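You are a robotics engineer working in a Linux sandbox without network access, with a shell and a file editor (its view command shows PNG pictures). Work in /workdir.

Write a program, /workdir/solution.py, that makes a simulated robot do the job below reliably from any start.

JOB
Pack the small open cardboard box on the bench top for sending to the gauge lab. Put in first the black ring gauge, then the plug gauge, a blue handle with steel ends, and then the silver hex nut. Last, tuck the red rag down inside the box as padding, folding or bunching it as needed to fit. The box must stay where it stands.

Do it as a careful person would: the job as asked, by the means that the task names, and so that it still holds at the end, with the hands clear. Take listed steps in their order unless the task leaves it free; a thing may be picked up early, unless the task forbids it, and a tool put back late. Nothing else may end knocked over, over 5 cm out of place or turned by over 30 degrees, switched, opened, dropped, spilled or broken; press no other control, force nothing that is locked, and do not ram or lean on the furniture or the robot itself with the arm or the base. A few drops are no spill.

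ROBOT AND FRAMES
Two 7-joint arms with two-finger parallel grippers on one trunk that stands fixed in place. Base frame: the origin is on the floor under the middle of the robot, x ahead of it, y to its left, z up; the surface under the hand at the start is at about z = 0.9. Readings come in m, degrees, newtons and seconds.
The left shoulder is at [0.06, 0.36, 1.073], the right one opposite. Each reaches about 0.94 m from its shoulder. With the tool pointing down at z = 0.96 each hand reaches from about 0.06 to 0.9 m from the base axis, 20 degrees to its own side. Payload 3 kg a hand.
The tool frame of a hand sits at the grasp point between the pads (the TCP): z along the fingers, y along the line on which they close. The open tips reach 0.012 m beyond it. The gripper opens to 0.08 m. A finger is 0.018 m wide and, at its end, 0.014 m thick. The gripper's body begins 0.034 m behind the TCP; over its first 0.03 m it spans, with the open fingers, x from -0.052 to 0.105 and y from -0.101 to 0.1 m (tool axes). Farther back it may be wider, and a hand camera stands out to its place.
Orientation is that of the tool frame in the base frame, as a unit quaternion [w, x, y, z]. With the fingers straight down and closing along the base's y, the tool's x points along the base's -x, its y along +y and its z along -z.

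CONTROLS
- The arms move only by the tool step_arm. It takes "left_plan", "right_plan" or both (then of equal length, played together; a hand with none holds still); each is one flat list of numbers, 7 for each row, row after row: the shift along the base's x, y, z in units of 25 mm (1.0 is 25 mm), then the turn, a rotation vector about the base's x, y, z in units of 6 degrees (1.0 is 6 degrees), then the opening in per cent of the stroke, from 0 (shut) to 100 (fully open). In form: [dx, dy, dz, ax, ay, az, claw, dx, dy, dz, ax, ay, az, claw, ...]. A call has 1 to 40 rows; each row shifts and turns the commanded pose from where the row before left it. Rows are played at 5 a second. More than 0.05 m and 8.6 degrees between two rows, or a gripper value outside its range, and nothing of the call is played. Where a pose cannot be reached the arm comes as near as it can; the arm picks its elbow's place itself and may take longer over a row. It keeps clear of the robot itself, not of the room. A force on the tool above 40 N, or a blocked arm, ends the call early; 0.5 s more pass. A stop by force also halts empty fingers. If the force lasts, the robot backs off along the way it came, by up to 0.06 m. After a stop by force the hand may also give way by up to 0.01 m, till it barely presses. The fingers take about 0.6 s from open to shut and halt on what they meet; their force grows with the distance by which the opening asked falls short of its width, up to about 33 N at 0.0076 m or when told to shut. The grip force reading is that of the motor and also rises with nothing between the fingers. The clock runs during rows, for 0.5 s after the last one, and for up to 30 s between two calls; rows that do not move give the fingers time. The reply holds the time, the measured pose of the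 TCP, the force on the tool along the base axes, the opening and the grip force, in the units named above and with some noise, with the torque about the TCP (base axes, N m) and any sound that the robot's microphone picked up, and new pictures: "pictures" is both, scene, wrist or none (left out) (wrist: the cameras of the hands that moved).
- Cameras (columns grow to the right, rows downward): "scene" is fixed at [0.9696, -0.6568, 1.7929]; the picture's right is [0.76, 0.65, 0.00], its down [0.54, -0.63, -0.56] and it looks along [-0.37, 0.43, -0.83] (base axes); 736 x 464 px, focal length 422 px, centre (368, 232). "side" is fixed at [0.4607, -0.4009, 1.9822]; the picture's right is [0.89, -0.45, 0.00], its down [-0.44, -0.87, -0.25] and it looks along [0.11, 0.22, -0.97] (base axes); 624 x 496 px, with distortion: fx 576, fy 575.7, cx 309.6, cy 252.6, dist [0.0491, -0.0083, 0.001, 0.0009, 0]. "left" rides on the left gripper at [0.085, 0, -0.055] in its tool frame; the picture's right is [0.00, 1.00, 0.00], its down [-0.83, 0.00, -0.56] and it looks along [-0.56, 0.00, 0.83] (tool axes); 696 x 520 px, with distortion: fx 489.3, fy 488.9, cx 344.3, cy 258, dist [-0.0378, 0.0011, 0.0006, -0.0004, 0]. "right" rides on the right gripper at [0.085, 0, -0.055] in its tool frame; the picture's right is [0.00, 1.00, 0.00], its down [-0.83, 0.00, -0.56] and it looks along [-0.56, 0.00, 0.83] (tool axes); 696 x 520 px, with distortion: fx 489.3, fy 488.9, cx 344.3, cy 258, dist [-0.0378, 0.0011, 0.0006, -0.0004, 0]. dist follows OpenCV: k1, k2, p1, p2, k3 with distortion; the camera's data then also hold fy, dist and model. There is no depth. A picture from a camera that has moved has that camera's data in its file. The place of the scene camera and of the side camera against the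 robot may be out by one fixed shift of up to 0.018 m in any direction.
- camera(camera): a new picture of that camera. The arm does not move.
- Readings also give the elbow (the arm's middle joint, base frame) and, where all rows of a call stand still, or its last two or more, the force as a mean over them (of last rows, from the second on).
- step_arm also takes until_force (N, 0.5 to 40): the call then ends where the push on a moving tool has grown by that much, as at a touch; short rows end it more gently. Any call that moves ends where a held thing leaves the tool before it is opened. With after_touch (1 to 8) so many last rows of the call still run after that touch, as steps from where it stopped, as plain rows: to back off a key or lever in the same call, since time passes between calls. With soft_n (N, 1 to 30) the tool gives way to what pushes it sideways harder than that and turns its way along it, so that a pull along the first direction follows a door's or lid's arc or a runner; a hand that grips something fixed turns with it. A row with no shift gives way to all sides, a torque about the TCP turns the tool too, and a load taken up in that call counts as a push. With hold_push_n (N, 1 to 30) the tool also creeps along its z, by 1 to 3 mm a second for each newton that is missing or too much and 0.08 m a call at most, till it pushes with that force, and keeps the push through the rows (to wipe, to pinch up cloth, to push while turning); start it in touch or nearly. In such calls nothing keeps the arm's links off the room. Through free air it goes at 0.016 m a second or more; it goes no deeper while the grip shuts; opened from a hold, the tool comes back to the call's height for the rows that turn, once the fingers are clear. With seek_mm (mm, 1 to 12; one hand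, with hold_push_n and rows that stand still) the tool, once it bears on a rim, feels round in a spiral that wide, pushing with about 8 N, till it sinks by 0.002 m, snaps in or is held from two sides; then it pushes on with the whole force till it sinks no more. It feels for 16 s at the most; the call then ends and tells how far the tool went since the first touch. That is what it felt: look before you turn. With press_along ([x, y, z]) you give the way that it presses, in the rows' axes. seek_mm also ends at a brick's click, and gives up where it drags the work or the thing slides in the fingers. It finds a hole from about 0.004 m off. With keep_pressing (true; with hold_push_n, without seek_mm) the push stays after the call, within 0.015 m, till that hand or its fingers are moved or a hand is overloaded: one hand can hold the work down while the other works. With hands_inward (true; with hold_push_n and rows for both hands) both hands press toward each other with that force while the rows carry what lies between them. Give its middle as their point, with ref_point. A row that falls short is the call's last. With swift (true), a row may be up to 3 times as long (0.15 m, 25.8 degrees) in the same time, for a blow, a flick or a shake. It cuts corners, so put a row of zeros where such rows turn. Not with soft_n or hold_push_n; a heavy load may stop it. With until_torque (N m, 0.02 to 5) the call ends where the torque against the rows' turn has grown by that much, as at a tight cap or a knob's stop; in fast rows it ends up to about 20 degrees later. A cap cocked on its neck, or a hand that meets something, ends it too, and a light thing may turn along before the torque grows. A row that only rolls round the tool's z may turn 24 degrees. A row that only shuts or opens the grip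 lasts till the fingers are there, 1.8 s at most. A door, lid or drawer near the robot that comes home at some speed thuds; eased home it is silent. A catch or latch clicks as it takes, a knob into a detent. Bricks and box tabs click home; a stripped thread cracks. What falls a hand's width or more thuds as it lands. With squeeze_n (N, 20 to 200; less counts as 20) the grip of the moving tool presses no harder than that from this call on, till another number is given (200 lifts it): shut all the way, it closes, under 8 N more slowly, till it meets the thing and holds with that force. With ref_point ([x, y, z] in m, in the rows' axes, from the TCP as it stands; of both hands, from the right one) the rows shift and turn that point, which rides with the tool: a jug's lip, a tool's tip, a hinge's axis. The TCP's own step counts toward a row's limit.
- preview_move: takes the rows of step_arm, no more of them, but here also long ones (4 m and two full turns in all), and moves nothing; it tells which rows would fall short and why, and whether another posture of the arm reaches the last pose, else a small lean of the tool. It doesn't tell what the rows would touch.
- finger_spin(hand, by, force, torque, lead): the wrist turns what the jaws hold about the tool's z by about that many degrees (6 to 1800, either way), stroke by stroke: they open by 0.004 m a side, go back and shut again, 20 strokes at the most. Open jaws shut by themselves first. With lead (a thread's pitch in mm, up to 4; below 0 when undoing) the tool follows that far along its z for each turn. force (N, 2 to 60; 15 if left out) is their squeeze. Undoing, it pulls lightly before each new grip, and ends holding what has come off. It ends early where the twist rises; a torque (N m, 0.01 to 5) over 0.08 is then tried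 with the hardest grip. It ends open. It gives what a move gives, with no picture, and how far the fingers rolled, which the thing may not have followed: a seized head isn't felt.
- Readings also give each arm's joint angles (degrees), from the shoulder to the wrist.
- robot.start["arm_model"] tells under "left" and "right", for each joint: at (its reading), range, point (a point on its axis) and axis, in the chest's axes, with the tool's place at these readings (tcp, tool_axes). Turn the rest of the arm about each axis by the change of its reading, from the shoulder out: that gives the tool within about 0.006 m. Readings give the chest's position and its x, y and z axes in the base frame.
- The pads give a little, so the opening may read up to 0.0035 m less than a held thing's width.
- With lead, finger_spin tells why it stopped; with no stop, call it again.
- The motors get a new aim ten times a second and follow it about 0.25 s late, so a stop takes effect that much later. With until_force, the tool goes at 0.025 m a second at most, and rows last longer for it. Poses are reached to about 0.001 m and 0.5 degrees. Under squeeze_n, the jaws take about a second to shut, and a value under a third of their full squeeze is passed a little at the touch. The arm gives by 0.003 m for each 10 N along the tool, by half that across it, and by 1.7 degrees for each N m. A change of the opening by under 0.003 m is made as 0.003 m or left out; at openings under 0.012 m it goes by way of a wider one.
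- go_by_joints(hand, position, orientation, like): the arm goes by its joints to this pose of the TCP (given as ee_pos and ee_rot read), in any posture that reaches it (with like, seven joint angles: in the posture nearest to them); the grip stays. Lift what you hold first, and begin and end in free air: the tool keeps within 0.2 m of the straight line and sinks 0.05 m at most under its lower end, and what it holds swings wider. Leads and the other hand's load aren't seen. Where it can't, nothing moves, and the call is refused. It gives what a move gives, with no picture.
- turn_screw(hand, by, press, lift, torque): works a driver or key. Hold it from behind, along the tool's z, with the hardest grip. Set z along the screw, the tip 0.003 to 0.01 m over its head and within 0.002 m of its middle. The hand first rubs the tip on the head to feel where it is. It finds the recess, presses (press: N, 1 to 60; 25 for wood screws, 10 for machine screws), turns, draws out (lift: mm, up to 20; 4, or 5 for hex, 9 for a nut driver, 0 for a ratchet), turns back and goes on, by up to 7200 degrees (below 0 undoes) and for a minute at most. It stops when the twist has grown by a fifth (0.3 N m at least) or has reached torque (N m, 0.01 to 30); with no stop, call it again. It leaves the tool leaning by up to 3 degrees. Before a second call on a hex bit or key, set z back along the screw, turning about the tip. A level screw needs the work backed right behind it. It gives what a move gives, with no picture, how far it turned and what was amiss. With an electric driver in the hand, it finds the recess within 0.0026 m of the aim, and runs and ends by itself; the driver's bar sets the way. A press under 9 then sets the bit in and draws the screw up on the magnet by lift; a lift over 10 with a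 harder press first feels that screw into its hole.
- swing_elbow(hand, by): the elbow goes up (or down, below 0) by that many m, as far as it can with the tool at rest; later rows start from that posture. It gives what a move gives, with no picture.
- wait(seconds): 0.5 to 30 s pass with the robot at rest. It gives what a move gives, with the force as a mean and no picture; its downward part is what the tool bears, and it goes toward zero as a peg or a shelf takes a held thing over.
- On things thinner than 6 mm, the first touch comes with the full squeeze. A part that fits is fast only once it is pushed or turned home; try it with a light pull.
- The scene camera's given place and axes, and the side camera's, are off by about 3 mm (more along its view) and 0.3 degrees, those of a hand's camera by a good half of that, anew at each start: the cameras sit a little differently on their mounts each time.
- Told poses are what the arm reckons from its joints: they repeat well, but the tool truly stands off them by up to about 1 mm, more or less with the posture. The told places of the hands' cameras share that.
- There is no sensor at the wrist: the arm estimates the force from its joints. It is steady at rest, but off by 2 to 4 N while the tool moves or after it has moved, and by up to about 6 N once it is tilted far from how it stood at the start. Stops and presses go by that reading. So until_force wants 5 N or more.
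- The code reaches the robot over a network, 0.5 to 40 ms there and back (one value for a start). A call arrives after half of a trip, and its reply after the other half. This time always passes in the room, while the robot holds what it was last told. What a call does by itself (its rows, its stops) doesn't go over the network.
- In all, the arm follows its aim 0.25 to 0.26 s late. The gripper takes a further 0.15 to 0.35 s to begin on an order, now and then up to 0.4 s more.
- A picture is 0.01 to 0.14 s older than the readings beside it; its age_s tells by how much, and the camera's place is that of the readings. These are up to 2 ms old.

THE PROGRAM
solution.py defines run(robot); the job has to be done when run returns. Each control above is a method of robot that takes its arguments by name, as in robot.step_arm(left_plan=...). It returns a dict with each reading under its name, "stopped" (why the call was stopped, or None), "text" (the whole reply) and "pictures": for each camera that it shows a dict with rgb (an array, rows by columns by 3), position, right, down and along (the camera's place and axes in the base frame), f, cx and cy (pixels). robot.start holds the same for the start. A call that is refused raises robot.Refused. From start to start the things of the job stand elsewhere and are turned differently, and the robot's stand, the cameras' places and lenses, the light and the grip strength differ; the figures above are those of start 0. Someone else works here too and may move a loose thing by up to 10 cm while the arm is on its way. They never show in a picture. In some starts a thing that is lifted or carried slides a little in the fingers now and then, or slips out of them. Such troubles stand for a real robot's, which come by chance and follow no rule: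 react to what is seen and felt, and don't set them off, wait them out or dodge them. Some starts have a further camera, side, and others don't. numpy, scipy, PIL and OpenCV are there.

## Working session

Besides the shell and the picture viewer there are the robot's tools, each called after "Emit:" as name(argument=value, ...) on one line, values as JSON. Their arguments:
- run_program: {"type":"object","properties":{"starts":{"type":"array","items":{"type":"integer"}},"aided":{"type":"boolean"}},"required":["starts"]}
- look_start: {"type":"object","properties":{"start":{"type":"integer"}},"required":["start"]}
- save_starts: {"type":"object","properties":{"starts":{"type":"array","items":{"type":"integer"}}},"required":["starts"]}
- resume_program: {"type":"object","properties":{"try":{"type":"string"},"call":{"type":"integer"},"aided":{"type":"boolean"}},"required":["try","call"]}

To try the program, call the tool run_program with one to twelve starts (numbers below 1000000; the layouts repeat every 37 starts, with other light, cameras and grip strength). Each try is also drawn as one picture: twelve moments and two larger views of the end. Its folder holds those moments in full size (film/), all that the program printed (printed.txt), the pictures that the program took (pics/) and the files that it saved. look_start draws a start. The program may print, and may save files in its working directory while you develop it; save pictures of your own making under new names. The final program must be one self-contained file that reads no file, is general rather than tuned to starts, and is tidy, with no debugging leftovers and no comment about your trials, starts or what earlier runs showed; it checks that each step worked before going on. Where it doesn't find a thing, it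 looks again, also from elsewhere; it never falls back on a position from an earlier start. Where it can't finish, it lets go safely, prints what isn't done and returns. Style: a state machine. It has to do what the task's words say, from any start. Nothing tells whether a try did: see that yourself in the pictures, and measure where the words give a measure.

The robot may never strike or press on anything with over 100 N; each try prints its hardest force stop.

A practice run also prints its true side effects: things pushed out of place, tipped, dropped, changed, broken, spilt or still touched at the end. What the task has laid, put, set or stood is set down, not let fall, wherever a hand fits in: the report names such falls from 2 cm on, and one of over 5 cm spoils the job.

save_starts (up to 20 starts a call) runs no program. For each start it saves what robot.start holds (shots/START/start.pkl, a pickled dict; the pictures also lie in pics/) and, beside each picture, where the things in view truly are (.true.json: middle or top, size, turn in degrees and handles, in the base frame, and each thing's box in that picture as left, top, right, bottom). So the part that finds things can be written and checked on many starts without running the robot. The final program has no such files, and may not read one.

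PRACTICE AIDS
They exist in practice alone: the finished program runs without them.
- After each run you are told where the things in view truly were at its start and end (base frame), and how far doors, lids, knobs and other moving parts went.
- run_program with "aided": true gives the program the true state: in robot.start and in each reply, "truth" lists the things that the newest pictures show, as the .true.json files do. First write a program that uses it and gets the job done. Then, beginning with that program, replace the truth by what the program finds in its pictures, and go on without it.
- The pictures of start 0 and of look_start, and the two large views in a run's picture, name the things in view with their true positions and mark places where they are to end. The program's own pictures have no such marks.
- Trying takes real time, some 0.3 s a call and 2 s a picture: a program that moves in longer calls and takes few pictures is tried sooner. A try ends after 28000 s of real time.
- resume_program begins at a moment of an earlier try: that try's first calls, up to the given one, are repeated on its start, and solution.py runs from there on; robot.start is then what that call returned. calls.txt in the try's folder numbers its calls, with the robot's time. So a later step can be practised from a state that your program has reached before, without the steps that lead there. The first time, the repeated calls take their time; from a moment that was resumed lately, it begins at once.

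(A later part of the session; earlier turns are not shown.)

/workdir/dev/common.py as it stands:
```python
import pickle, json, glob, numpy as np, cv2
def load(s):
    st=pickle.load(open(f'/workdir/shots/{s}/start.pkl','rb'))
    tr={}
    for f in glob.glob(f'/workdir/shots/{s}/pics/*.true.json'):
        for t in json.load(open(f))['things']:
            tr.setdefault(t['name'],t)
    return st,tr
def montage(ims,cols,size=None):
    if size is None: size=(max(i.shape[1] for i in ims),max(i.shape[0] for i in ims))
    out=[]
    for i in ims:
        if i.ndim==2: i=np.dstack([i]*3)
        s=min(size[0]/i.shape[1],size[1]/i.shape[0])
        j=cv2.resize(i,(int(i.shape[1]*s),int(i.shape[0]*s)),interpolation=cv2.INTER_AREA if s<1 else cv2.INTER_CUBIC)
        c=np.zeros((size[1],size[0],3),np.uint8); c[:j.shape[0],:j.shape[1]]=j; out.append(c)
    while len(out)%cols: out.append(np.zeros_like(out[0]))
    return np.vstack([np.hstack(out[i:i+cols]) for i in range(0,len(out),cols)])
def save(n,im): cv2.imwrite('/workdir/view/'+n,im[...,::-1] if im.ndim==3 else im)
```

View /workdir/view/a.png

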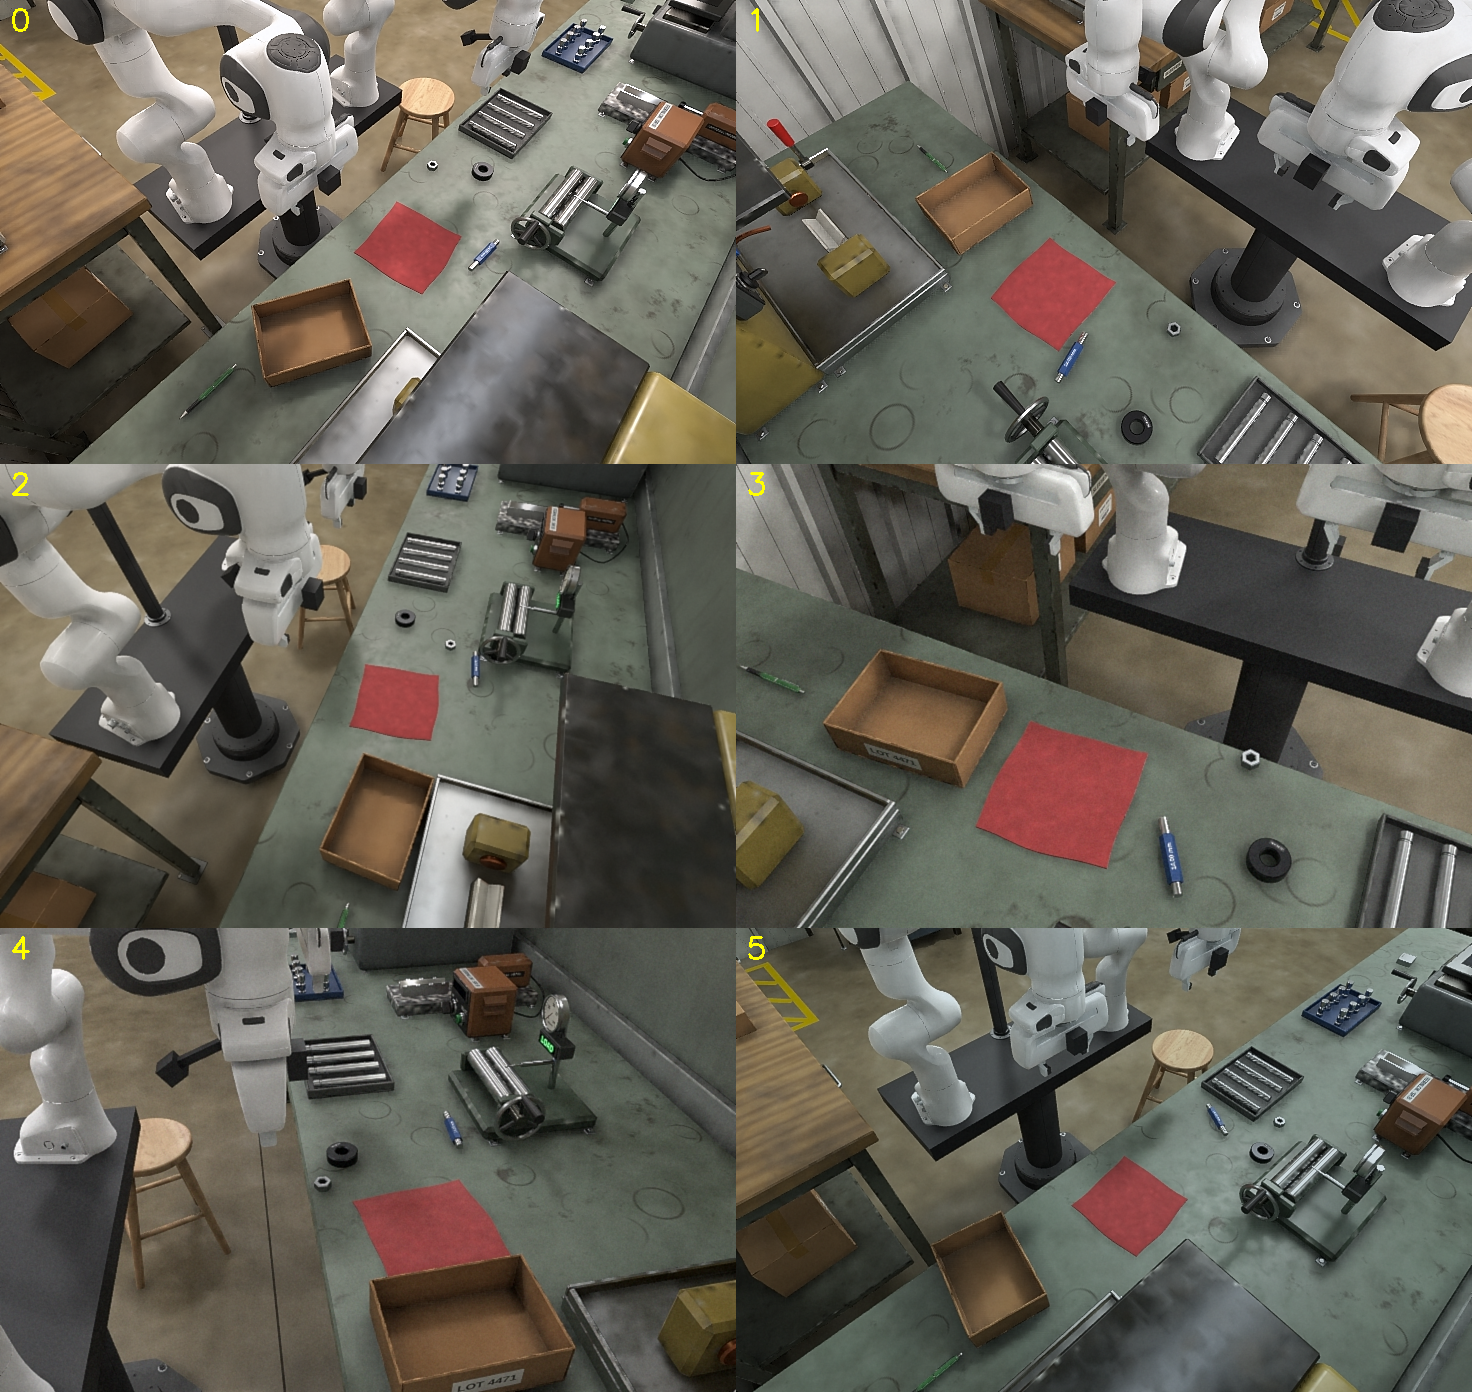

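View /workdir/view/b.png

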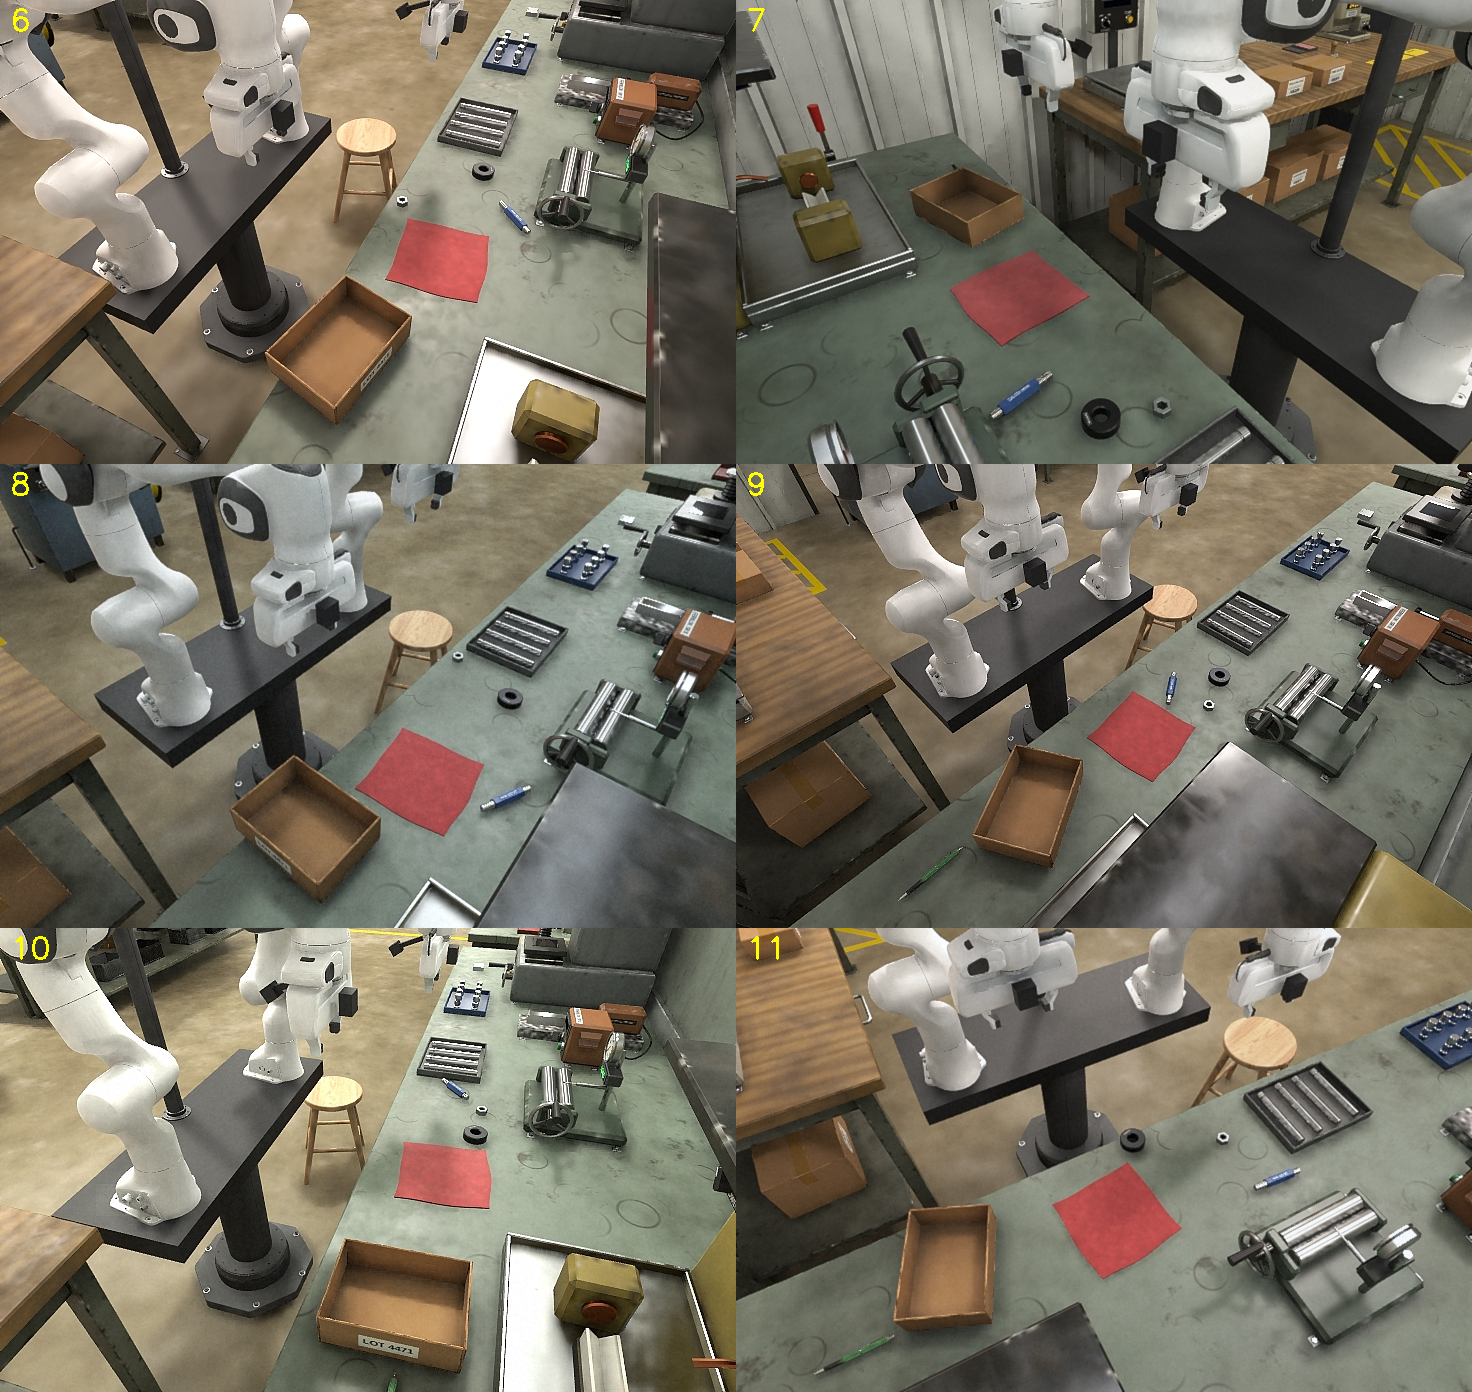

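View /workdir/view/c.png

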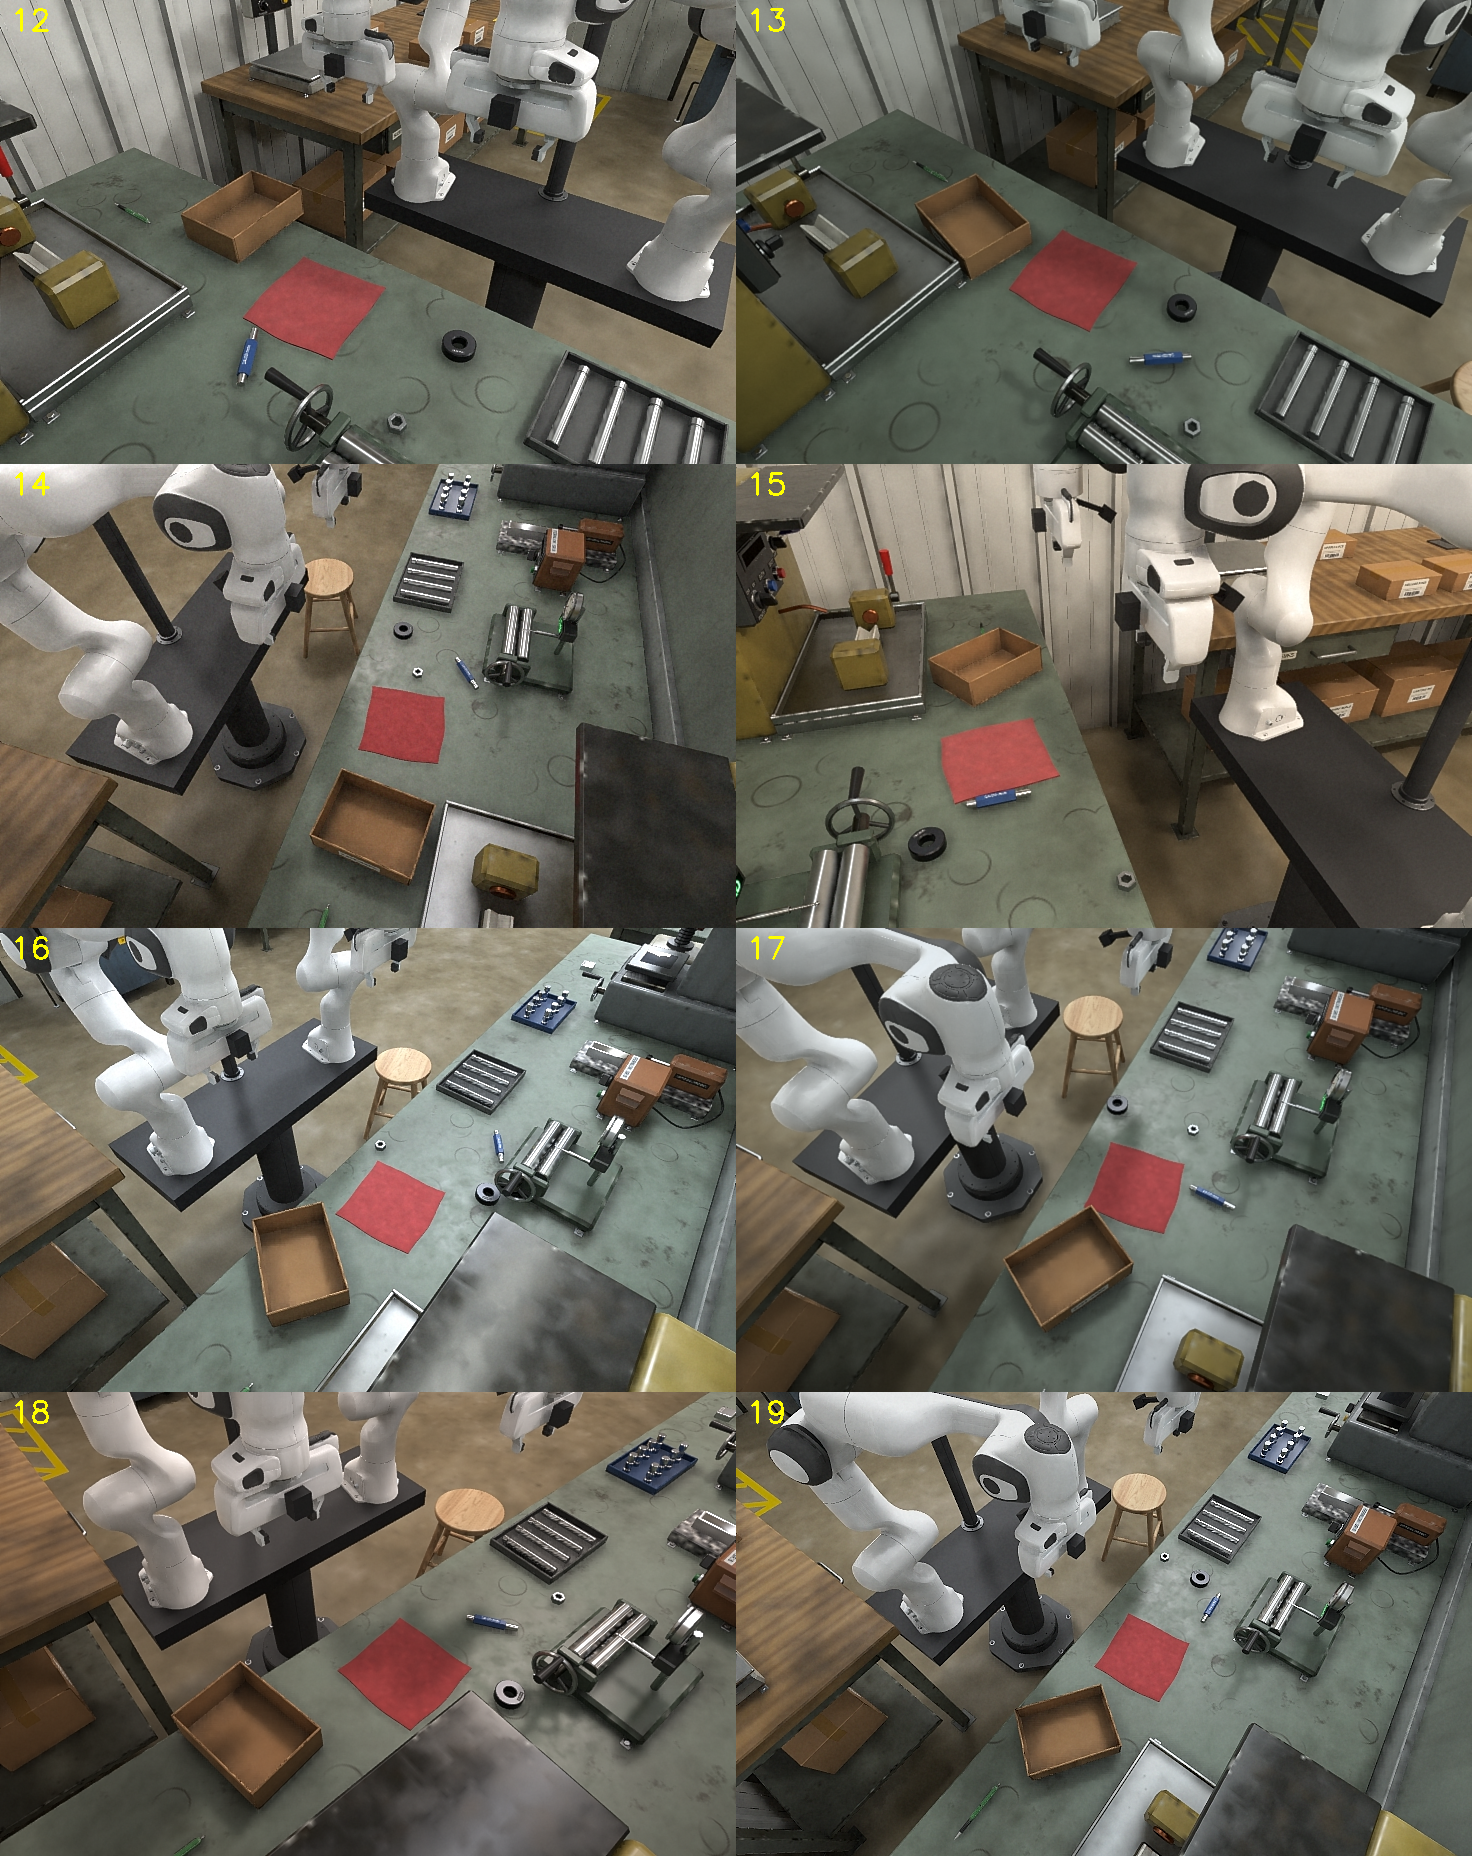

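```bash
cd /workdir/dev; python3 -c "
from common import *
for s in range(20):
    st,tr=load(s)
    r=tr.get('run-out tester front roller'); 
    off=np.array(tr['shop rag']['centre'][:2])-[0.683,-0.152]
    out=f'{s:2d} off {off.round(2)} roller {None if r is None else (np.array(r[\"centre\"][:2])-off).round(3)} '
    for n in ['shipping box','ring gauge','plug gauge','hex nut']:
        c=np.array(tr[n]['centre'][:2]); 
        out+=f'| {n[:4]} {(c-off).round(2)} R{np.hypot(*(c-[.06,-.36])):.2f} L{np.hypot(*(c-[.06,.36])):.2f} '
    print(out)
"
cat > /workdir/solution.py <<'E'
import numpy as np, pickle, time, os, sys
from scipy.spatial.transform import Rotation as Rot
def run(robot):
    print(os.getcwd(), sys.version, os.path.exists('/workdir/dev/common.py'), [a for a in dir(robot) if not a.startswith('_')])
    st={'r':robot.start}
    def pose(h):
        q=st['r'][h+'_ee_rot']; return np.array(st['r'][h+'_ee_pos']),Rot.from_quat([q[1],q[2],q[3],q[0]])
    def go(h,p,R,claw=100,**k):
        p0,R0=pose(h); d=np.array(p)-p0; w=(R*R0.inv()).as_rotvec(degrees=True)
        n=int(max(1,np.ceil(np.linalg.norm(d)/0.035),np.ceil(np.linalg.norm(w)/7)))
        row=list(d/n/0.025)+list(w/n/6)+[claw]
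        st['r']=robot.step_arm(**{h+'_plan':row*n},**k); print(st['r']['text']); return st['r']
    down=Rot.from_quat([0,1,0,0])
    shots=[]
    def snap(c):
        r=robot.camera(camera=c); shots.append((dict(st['r']),r['pictures'][c])); return r
    r=robot.preview_move(right_plan=[14,0,-10,0,0,0,100]); print(r)
    r=robot.preview_move(right_plan=[2,0,-10,0,0,0,100]); print(r)
    # left camera looks along -y at the right hand
    go('right',[0.55,-0.2,1.2],down)
    RL=Rot.from_euler('x',-56,degrees=True)*Rot.from_euler('z',-90,degrees=True)*down
    go('left',[0.55,0.12,1.29],Rot.from_euler('z',-90,degrees=True)*down)
    go('left',[0.55,0.08,1.29],RL)
    print(snap('left')['text'])
    for a in (-45,-90,-135,-180,0,45,90):
        go('right',[0.55,-0.2,1.2],Rot.from_euler('z',a if a!=0 else -90,degrees=True)*down)
        if a==0: go('right',[0.55,-0.2,1.2],down,claw=0)
        snap('left')
    snap('scene')
    pickle.dump(shots,open('shots.pkl','wb'))
E
```

```text
 0 off [0. 0.] roller [0.9  0.18] | ship [ 0.67 -0.48] R0.62 L1.04 | ring [0.69 0.18] R0.83 L0.65 | plug [ 0.84 -0.06] R0.84 L0.88 | hex  [0.57 0.1 ] R0.69 L0.57 
 1 off [ 0.1 -0.1] roller None | ship [ 0.66 -0.45] R0.72 L1.14 | ring [0.77 0.17] R0.92 L0.86 | plug [ 0.76 -0.01] R0.84 L0.93 | hex  [0.57 0.1 ] R0.71 L0.71 
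 2 off [ 0.05 -0.05] roller None | ship [ 0.73 -0.46] R0.73 L1.13 | ring [0.63 0.13] R0.76 L0.68 | plug [0.85 0.  ] R0.90 L0.94 | hex  [0.78 0.07] R0.85 L0.84 
 3 off [ 0.05 -0.05] roller None | ship [ 0.68 -0.41] R0.67 L1.05 | ring [0.67 0.15] R0.80 L0.71 | plug [0.72 0.03] R0.78 L0.80 | hex  [0.52 0.08] R0.64 L0.60 
 4 off [ 0.05 -0.1 ] roller [0.9  0.18] | ship [ 0.66 -0.37] R0.66 L1.06 | ring [0.57 0.06] R0.65 L0.69 | plug [0.8 0.1] R0.87 L0.87 | hex  [ 0.53 -0.01] R0.57 L0.70 
 5 off [ 0.1 -0.1] roller None | ship [ 0.62 -0.5 ] R0.71 L1.17 | ring [0.8 0.2] R0.96 L0.88 | plug [0.65 0.21] R0.84 L0.74 | hex  [0.77 0.33] R1.00 L0.82 
 6 off [0.1 0. ] roller [0.9  0.18] | ship [ 0.58 -0.45] R0.63 L1.02 | ring [0.7  0.18] R0.92 L0.76 | plug [0.81 0.04] R0.94 L0.91 | hex  [ 0.54 -0.02] R0.67 L0.69 
 7 off [-0.  0.] roller [0.902 0.18 ] | ship [ 0.66 -0.47] R0.60 L1.02 | ring [0.71 0.18] R0.84 L0.67 | plug [0.79 0.07] R0.84 L0.78 | hex  [0.62 0.21] R0.80 L0.58 
 8 off [ 0.1 -0.1] roller None | ship [ 0.59 -0.39] R0.64 L1.06 | ring [0.72 0.17] R0.87 L0.81 | plug [ 0.84 -0.1 ] R0.90 L1.04 | hex  [0.54 0.23] R0.76 L0.62 
 9 off [-0.   -0.05] roller None | ship [ 0.65 -0.47] R0.61 L1.06 | ring [0.71 0.14] R0.79 L0.71 | plug [0.64 0.02] R0.67 L0.70 | hex  [0.75 0.04] R0.77 L0.79 
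10 off [ 0.05 -0.1 ] roller [0.9  0.18] | ship [ 0.66 -0.53] R0.70 L1.18 | ring [0.74 0.01] R0.77 L0.86 | plug [0.66 0.22] R0.81 L0.69 | hex  [0.74 0.12] R0.83 L0.81 
11 off [ 0.1  -0.05] roller [0.9  0.18] | ship [ 0.64 -0.49] R0.70 L1.13 | ring [ 0.53 -0.03] R0.63 L0.72 | plug [0.76 0.2 ] R0.96 L0.83 | hex  [0.62 0.16] R0.81 L0.70 
12 off [ 0.05 -0.05] roller None | ship [ 0.58 -0.44] R0.59 L1.02 | ring [0.62 0.12] R0.75 L0.68 | plug [ 0.85 -0.16] R0.85 L1.01 | hex  [0.81 0.11] R0.90 L0.85 
13 off [ 0.05 -0.05] roller None | ship [ 0.72 -0.41] R0.72 L1.08 | ring [0.62 0.08] R0.72 L0.69 | plug [0.74 0.1 ] R0.83 L0.79 | hex  [0.81 0.21] R0.95 L0.83 
14 off [ 0.05 -0.05] roller None | ship [ 0.68 -0.43] R0.69 L1.08 | ring [0.6  0.16] R0.75 L0.64 | plug [0.81 0.05] R0.88 L0.88 | hex  [0.68 0.01] R0.74 L0.78 
15 off [ 0.05 -0.05] roller None | ship [ 0.67 -0.46] R0.68 L1.09 | ring [0.81 0.05] R0.88 L0.88 | plug [ 0.69 -0.03] R0.74 L0.81 | hex  [0.52 0.2 ] R0.72 L0.55 
16 off [ 0.05 -0.05] roller None | ship [ 0.62 -0.41] R0.62 L1.02 | ring [0.85 0.01] R0.90 L0.93 | plug [0.8  0.18] R0.93 L0.83 | hex  [ 0.55 -0.02] R0.61 L0.69 
17 off [ 0.1  -0.05] roller [0.9  0.18] | ship [ 0.64 -0.41] R0.68 L1.06 | ring [0.54 0.05] R0.68 L0.68 | plug [ 0.86 -0.1 ] R0.92 L1.03 | hex  [0.75 0.06] R0.87 L0.86 
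18 off [0.05 0.  ] roller [0.9  0.18] | ship [ 0.61 -0.48] R0.61 L1.03 | ring [ 0.86 -0.04] R0.91 L0.94 | plug [0.72 0.08] R0.83 L0.76 | hex  [0.77 0.26] R0.97 L0.76 
19 off [0.05 0.  ] roller None | ship [ 0.65 -0.44] R0.65 L1.03 | ring [0.68 0.17] R0.85 L0.70 | plug [0.76 0.1 ] R0.88 L0.79 | hex  [0.55 0.18] R0.76 L0.57 
```

Emit:
run_program(starts=[0], aided=true)

```text
start 0: the program ran to its end; ended at 24 s after 22 calls; force stops 0; side effects: none; picture: runs/002_start0/film.png
truly, at the start (base frame, m): ring gauge middle [0.688, 0.177, 0.91], turned -78.0 degrees; shipping box middle [0.67, -0.478, 0.935], turned -122.0 degrees; plug gauge middle [0.841, -0.056, 0.91], turned -93.0 degrees; hex nut middle [0.568, 0.102, 0.907], turned 150.0 degrees; shop rag middle [0.683, -0.152, 0.901], its own corners [[0.57, -0.063, 0.901], [0.592, -0.259, 0.901], [0.789, -0.238, 0.901], [0.767, -0.042, 0.901]], 100% lying open; shaft middle [0.632, 0.316, 0.915], turned -91.0 degrees; shaft middle [0.628, 0.373, 0.915], turned -90.0 degrees; run-out tester front roller middle [0.9, 0.18, 0.97], turned to 0.0 degrees (shut 0.0, open 360.0); parts tray middle [0.63, 0.4, 0.912], turned -90.0 degrees; run-out tester dial plunger middle [0.948, 0.18, 0.993], slid to -0.0 (shut 0.0, open 0.006); run-out tester rear roller middle [0.94, 0.18, 0.97], turned to 0.0 degrees (shut 0.0, open 360.0); run-out tester crank middle [0.901, 0.021, 0.98], turned to 0.0 degrees (shut 0.0, open 360.0); shaft middle [0.629, 0.427, 0.915], turned -90.0 degrees; shaft middle [0.63, 0.483, 0.915], turned -90.0 degrees
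truly, at the end (base frame, m): ring gauge middle [0.688, 0.177, 0.91], turned -78.0 degrees; shipping box middle [0.67, -0.478, 0.935], turned -122.0 degrees; plug gauge middle [0.841, -0.056, 0.91], turned -93.0 degrees; hex nut middle [0.568, 0.102, 0.907], turned 150.0 degrees; shop rag middle [0.683, -0.152, 0.901], its own corners [[0.57, -0.063, 0.901], [0.592, -0.259, 0.901], [0.789, -0.238, 0.901], [0.767, -0.042, 0.901]], 100% lying open
truly, parts that move: run-out tester front roller turns from 0 (shut) to 360 (open) degrees: 0 at the start, 0 to 0 on the way, 0 at the end; run-out tester dial plunger slides from 0 (shut) to 6 (open) mm: -0 at the start, -0 to -0 on the way, -0 at the end; run-out tester rear roller turns from 0 (shut) to 360 (open) degrees: 0 at the start, 0 to 0 on the way, 0 at the end; run-out tester crank turns from 0 (shut) to 360 (open) degrees: 0 at the start, 0 to 0 on the way, 0 at the end
out the tool's z of: [60.0, -300.0]
chest position: [-0.0, 0.0001, 1.0731]
chest axes: [[1.0, 0.0, 0.0], [0.0, 1.0, 0.0], [0.0, 0.0, 1.0]]
time_s: 20.4
left_ee_pos: [0.5498, 0.0803, 1.2904]
left_ee_rot: [0.331, 0.623, 0.627, -0.331]
left_ft_force: [-1.8, -0.5, -1.5]
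left_torque: [-0.04, -0.17, 0.09]
left_grip_width: 0.0801
left_gripper_force: 0.1
left_joint angles: [12.6, -10.6, 2.3, 111.4, 57.8, 71.6, -90.5]
left_elbow: [0.082, 0.352, 1.3991]
right_ee_pos: [0.5494, -0.2, 1.2007]
right_ee_rot: [-0.002, 0.001, 1.0, 0.001]
right_ft_force: [-0.9, -0.1, 0.4]
right_torque: [0.04, -0.07, -0.02]
right_grip_width: 0.0
right_gripper_force: 25.5
right_joint angles: [-92.0, -71.4, 58.3, 103.2, 62.3, 114.6, -26.5]
right_elbow: [0.1399, -0.0769, 1.2149]
right joints allow a turn about the tool's z of: [150.0, -210.0]
chest position: [-0.0, 0.0001, 1.0731]
chest axes: [[1.0, 0.0, 0.0], [0.0, 1.0, 0.0], [0.0, 0.0, 1.0]]
time_s: 22.4
left_ee_pos: [0.5498, 0.0804, 1.2904]
left_ee_rot: [0.331, 0.623, 0.627, -0.331]
left_ft_force: [-1.4, -0.6, -0.9]
left_torque: [0.06, -0.16, 0.11]
left_grip_width: 0.0801
left_gripper_force: 0.0
left_joint angles: [12.6, -10.6, 2.3, 111.4, 57.8, 71.6, -90.5]
left_elbow: [0.082, 0.352, 1.3991]
right_ee_pos: [0.5499, -0.1995, 1.1996]
right_ee_rot: [0.002, -0.385, 0.923, 0.0]
right_ft_force: [-0.6, -0.2, 1.0]
right_torque: [0.05, 0.17, -0.03]
right_grip_width: 0.0801
right_gripper_force: 0.1
right_joint angles: [-87.6, -65.3, 61.2, 104.3, 57.4, 108.5, -69.1]
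right_elbow: [0.121, -0.0871, 1.241]
right joints allow a turn about the tool's z of: [190.0, -170.0]
chest position: [0.0001, 0.0002, 1.0731]
chest axes: [[1.0, 0.0, 0.0], [0.0, 1.0, -0.0001], [0.0, 0.0001, 1.0]]
time_s: 24.4
left_ee_pos: [0.5498, 0.0804, 1.2904]
left_ee_rot: [0.331, 0.623, 0.627, -0.331]
left_ft_force: [-0.9, -0.7, -0.9]
left_torque: [0.08, -0.03, -0.06]
left_grip_width: 0.0801
left_gripper_force: 0.0
left_joint angles: [12.6, -10.6, 2.4, 111.4, 57.8, 71.6, -90.5]
left_elbow: [0.082, 0.352, 1.3991]
right_ee_pos: [0.5507, -0.2003, 1.2001]
right_ee_rot: [0.001, -0.707, 0.707, 0.003]
right_ft_force: [-0.5, 0.7, 0.4]
right_torque: [0.12, 0.11, 0.23]
right_grip_width: 0.0801
right_gripper_force: 0.1
right_joint angles: [-83.5, -57.7, 64.1, 104.7, 51.5, 103.0, -110.3]
right_elbow: [0.1061, -0.105, 1.2719]
right joints allow a turn about the tool's z of: [240.0, -120.0]
chest position: [-0.0, 0.0002, 1.0731]
chest axes: [[1.0, 0.0, 0.0], [0.0, 1.0, -0.0001], [0.0, 0.0001, 1.0]]
```

```bash
cd /workdir; ls runs/* runs/002_start0/*/; head -c 5500 runs/002_start0/printed.txt; cat runs/002_start0/calls.txt | cut -c1-200 | head -8; grep -E "right_joint|right_elbow|right_ee_rot" runs/002_start0/printed.txt | paste - - - | cut -c1-200; cd dev; python3 -c "
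from common import *
sh=pickle.load(open('../runs/002_start0/shots.pkl','rb'))
save('a.png',montage([p['rgb'] for r,p in sh][:9],3,(640,480)))"
```

```text
runs/002_start0:
calls.txt
film
film.png
pics
printed.txt
shots.pkl
solution.py

runs/002_start0/film/:
00_0s.png
01_0s.png
02_7s.png
03_7s.png
04_13s.png
05_13s.png
06_20s.png
07_20s.png
08_24s.png
09_24s.png
10_24s.png
11_24s.png

runs/002_start0/pics/:
000_left.json
000_left.png
000_right.json
000_right.png
000_scene.json
000_scene.png
000_side.json
000_side.png
007_left.json
007_left.png
009_left.json
009_left.png
011_left.json
011_left.png
014_left.json
014_left.png
016_left.json
016_left.png
020_left.json
020_left.png
022_left.json
022_left.png
024_left.json
024_left.png
025_scene.json
025_scene.png
/workdir/runs/002_start0 3.13.15 (main, Aug  5 2026, 12:25:43) [GCC 15.3.0] True ['Refused', 'start']
{'stopped': None, 'text': 'right hand would fall short: row 1 (row 1: the arm is stretched; short by 0.096 m and 0.0 degrees; no clear posture reaches the last pose from here)', 'right hand would fall short': 'row 1 (row 1: the arm is stretched; short by 0.096 m and 0.0 degrees; no clear posture reaches the last pose from here)', 'truth': [{'name': 'ring gauge', 'centre': [0.688, 0.177, 0.91], 'size': [0.059, 0.059, 0.02], 'yaw': -78.0, 'tilt': 0, 'foot_top_z': [0.9, 0.92]}, {'name': 'shipping box', 'centre': [0.67, -0.478, 0.935], 'size': [0.22, 0.16, 0.07], 'yaw': -122.0, 'tilt': 0, 'foot_top_z': [0.9, 0.97]}, {'name': 'plug gauge', 'centre': [0.841, -0.056, 0.91], 'size': [0.114, 0.022, 0.019], 'yaw': -93.0, 'tilt': 0, 'foot_top_z': [0.9, 0.919]}, {'name': 'hex nut', 'centre': [0.568, 0.102, 0.907], 'size': [0.031, 0.031, 0.015], 'yaw': 150.0, 'tilt': 0, 'foot_top_z': [0.9, 0.915]}, {'name': 'shop rag', 'centre':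 [0.683, -0.152, 0.901], 'corners': [[0.789, -0.238, 0.901], [0.767, -0.042, 0.901], [0.57, -0.063, 0.901], [0.592, -0.259, 0.901]], 'top_z': 0.901, 'own_corners': [[0.57, -0.063, 0.901], [0.592, -0.259, 0.901], [0.789, -0.238, 0.901], [0.767, -0.042, 0.901]], 'lies_open': 1.0}, {'name': 'shaft', 'centre': [0.632, 0.316, 0.915], 'size': [0.02, 0.16, 0.02], 'yaw': -91.0, 'tilt': 0, 'foot_top_z': [0.905, 0.925]}, {'name': 'shaft', 'centre': [0.628, 0.373, 0.915], 'size': [0.02, 0.16, 0.02], 'yaw': -90.0, 'tilt': 0, 'foot_top_z': [0.905, 0.925]}, {'name': 'run-out tester front roller', 'centre': [0.9, 0.18, 0.97], 'moves': 'turns', 'axis': [0.0, 1.0, 0.0], 'pivot': [0.9, 0.18, 0.97], 'now': 0.0, 'shut_open': [0.0, 360.0]}, {'name': 'parts tray', 'centre': [0.63, 0.4, 0.912], 'size': [0.24, 0.19, 0.024], 'yaw': -90.0, 'tilt': 0, 'foot_top_z': [0.9, 0.924]}, {'name': 'run-out tester dial plunger', 'centre': [0.948, 0.18, 0.993], 'moves': 'slides', 'axis': [1.0, 0.0, 0.0], 'now': -0.0, 'shut_open': [0.0, 0.006]}, {'name': 'run-out tester rear roller', 'centre': [0.94, 0.18, 0.97], 'moves': 'turns', 'axis': [0.0, 1.0, 0.0], 'pivot': [0.94, 0.18, 0.97], 'now': 0.0, 'shut_open': [0.0, 360.0]}, {'name': 'run-out tester crank', 'centre': [0.901, 0.021, 0.98], 'handles': [[0.901, -0.015, 1.015]], 'moves': 'turns', 'axis': [0.0, 1.0, 0.0], 'pivot': [0.9, 0.062, 0.97], 'now': 0.0, 'shut_open': [0.0, 360.0]}, {'name': 'shaft', 'centre': [0.629, 0.427, 0.915], 'size': [0.02, 0.16, 0.02], 'yaw': -90.0, 'tilt': 0, 'foot_top_z': [0.905, 0.925]}, {'name': 'shaft', 'centre': [0.63, 0.483, 0.915], 'size': [0.02, 0.16, 0.02], 'yaw': -90.0, 'tilt': 0, 'foot_top_z': [0.905, 0.925]}], 'pictures': {}}
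{'stopped': None, 'text': 'every row is in reach', 'every row is in reach': '', 'truth': [{'name': 'ring gauge', 'centre': [0.688, 0.177, 0.91], 'size': [0.059, 0.059, 0.02], 'yaw': -78.0, 'tilt': 0, 'foot_top_z': [0.9, 0.92]}, {'name': 'shipping box', 'centre': [0.67, -0.478, 0.935], 'size': [0.22, 0.16, 0.07], 'yaw': -122.0, 'tilt': 0, 'foot_top_z': [0.9, 0.97]}, {'name': 'plug gauge', 'centre': [0.841, -0.056, 0.91], 'size': [0.114, 0.022, 0.019], 'yaw': -93.0, 'tilt': 0, 'foot_top_z': [0.9, 0.919]}, {'name': 'hex nut', 'centre': [0.568, 0.102, 0.907], 'size': [0.031, 0.031, 0.015], 'yaw': 150.0, 'tilt': 0, 'foot_top_z': [0.9, 0.915]}, {'name': 'shop rag', 'centre': [0.683, -0.152, 0.901], 'corners': [[0.789, -0.238, 0.901], [0.767, -0.042, 0.901], [0.57, -0.063, 0.901], [0.592, -0.259, 0.901]], 'top_z': 0.901, 'own_corners': [[0.57, -0.063, 0.901], [0.592, -0.259, 0.901], [0.789, -0.238, 0.901], [0.767, -0.042, 0.901]], 'lies_open': 1.0}, {'name': 'shaft', 'centre': [0.632, 0.316, 0.915], 'size': [0.02, 0.16, 0.02], 'yaw': -91.0, 'tilt': 0, 'foot_top_z': [0.905, 0.925]}, {'name': 'shaft', 'centre': [0.628, 0.373, 0.915], 'size': [0.02, 0.16, 0.02], 'yaw': -90.0, 'tilt': 0, 'foot_top_z': [0.905, 0.925]}, {'name': 'run-out tester front roller', 'centre': [0.9, 0.18, 0.97], 'moves': 'turns', 'axis': [0.0, 1.0, 0.0], 'pivot': [0.9, 0.18, 0.97], 'now': 0.0, 'shut_open': [0.0, 360.0]}, {'name': 'parts tray', 'centre': [0.63, 0.4, 0.912], 'size': [0.24, 0.19, 0.024], 'yaw': -90.0, 'tilt': 0, 'foot_top_z': [0.9, 0.924]}, {'name': 'run-out tester dial plunger', 'centre': [0.948, 0.18, 0.993], 'moves': 'slides', 'axis': [1.0, 0.0, 0.0], 'now': -0.0, 'shut_open': [0.0, 0.006]}, {'name': 'run-out tester rear roller', 'centre': [0.94, 0.18, 0.97], 'moves': 'turns', 'axis': [0.0,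 1.0, 0.0], 'pivot': [0.94, 0.18, 0.97], 'now': 0.0, 'shut_open': [0.0, 360.0]}, {'name': 'run-out tester crank', 'centre': [0.901, 0.021, 0.98], 'handles': [[0.901, -0.015, 1.015]], 'moves': 'turns', 'axis': [0.0, 1.0, 0.0], 'pivot': [0.9, 0.062, 0.97], 'now': 0.0, 'shut_open': [0.0, 360.0]}, {'name': 'shaft', 'centre': [0.629, 0.427, 0.915], 'size': [0.02, 0.16, 0.02], 'yaw': -90.0, 'tilt': 0, 'foot_top_z': [0.905, 0.925]}, {'name': 'shaft', 'centre': [0.63, 0.483, 0.915], 'size': [0.02, 0.16, 0.02], 'yaw': -90.0, 'tilt': 0, 'foot_top_z': [0.905, 0.925]}], 'pictures': {}}
time_s: 1.6
left_ee_pos: [0.6478, 0.1837, 1.189]
left_ee_rot: [0.0, 0.0, 1.0, 0.0]
left_ft_force: [-0.1, 0.0, -0.1]
left_torque: [0.0, -0.01, -0.02]
left_grip_width: 0.0801
left_gripper_force: 0.0
left_joint angles: [11.8, 9.6, 5.4, 88.9, -0.9, 81.5, 17.3]
left_elbow: [0.1891, 0.3248, 1.3711]
right_ee_pos: [0.5495, -0.1991, 1.2]
right_ee_rot: [0.0, 0.0, 1.0, -0.002]
right_ft_force:1 0.1 s preview_move
2 0.1 s preview_move
3 1.6 s step_arm
4 4.8 s step_arm
5 6.9 s step_arm
6 6.9 s camera
7 8.8 s step_arm
8 8.9 s camera
right_ee_rot: [0.0, 0.0, 1.0, -0.002]	right_joint angles: [8.9, -8.6, 8.6, 109.3, 1.2, 79.3, 17.3]	right_elbow: [0.091, -0.3431, 1.398]
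right_ee_rot: [0.0, 0.0, 1.0, 0.0]	right_joint angles: [8.9, -8.6, 8.5, 109.3, 1.3, 79.3, 17.1]	right_elbow: [0.091, -0.3431, 1.398]
right_ee_rot: [0.0, 0.0, 1.0, 0.0]	right_joint angles: [8.9, -8.7, 8.5, 109.3, 1.3, 79.3, 17.1]	right_elbow: [0.091, -0.3431, 1.398]
right_ee_rot: [0.0, 0.385, 0.923, -0.001]	right_joint angles: [6.1, -8.6, 11.1, 109.2, 1.5, 79.3, 62.1]	right_elbow: [0.0909, -0.3411, 1.398]
right_ee_rot: [-0.001, 0.707, 0.707, 0.002]	right_joint angles: [3.3, -8.8, 13.5, 109.3, 2.3, 79.1, 106.2]	right_elbow: [0.0902, -0.339, 1.398]
right_ee_rot: [0.0, 0.924, 0.383, -0.001]	right_joint angles: [-78.7, -50.3, 66.1, 105.6, 45.1, 97.4, 118.8]	right_elbow: [0.091, -0.128, 1.3011]
right_ee_rot: [0.004, 0.973, 0.232, -0.003]	right_joint angles: [-117.0, -98.8, 35.5, 101.0, 88.7, 144.9, 118.8]	right_elbow: [0.2491, -0.0938, 1.091]
right_ee_rot: [-0.002, 0.706, 0.708, 0.0]	right_joint angles: [-98.6, -80.5, 52.9, 102.2, 69.9, 123.4, 59.8]	right_elbow: [0.17, -0.07, 1.174]
right_ee_rot: [-0.002, 0.001, 1.0, 0.001]	right_joint angles: [-92.0, -71.4, 58.3, 103.2, 62.3, 114.6, -26.5]	right_elbow: [0.1399, -0.0769, 1.2149]
right_ee_rot: [0.002, -0.385, 0.923, 0.0]	right_joint angles: [-87.6, -65.3, 61.2, 104.3, 57.4, 108.5, -69.1]	right_elbow: [0.121, -0.0871, 1.241]
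right_ee_rot: [0.001, -0.707, 0.707, 0.003]	right_joint angles: [-83.5, -57.7, 64.1, 104.7, 51.5, 103.0, -110.3]	right_elbow: [0.1061, -0.105, 1.2719]
```

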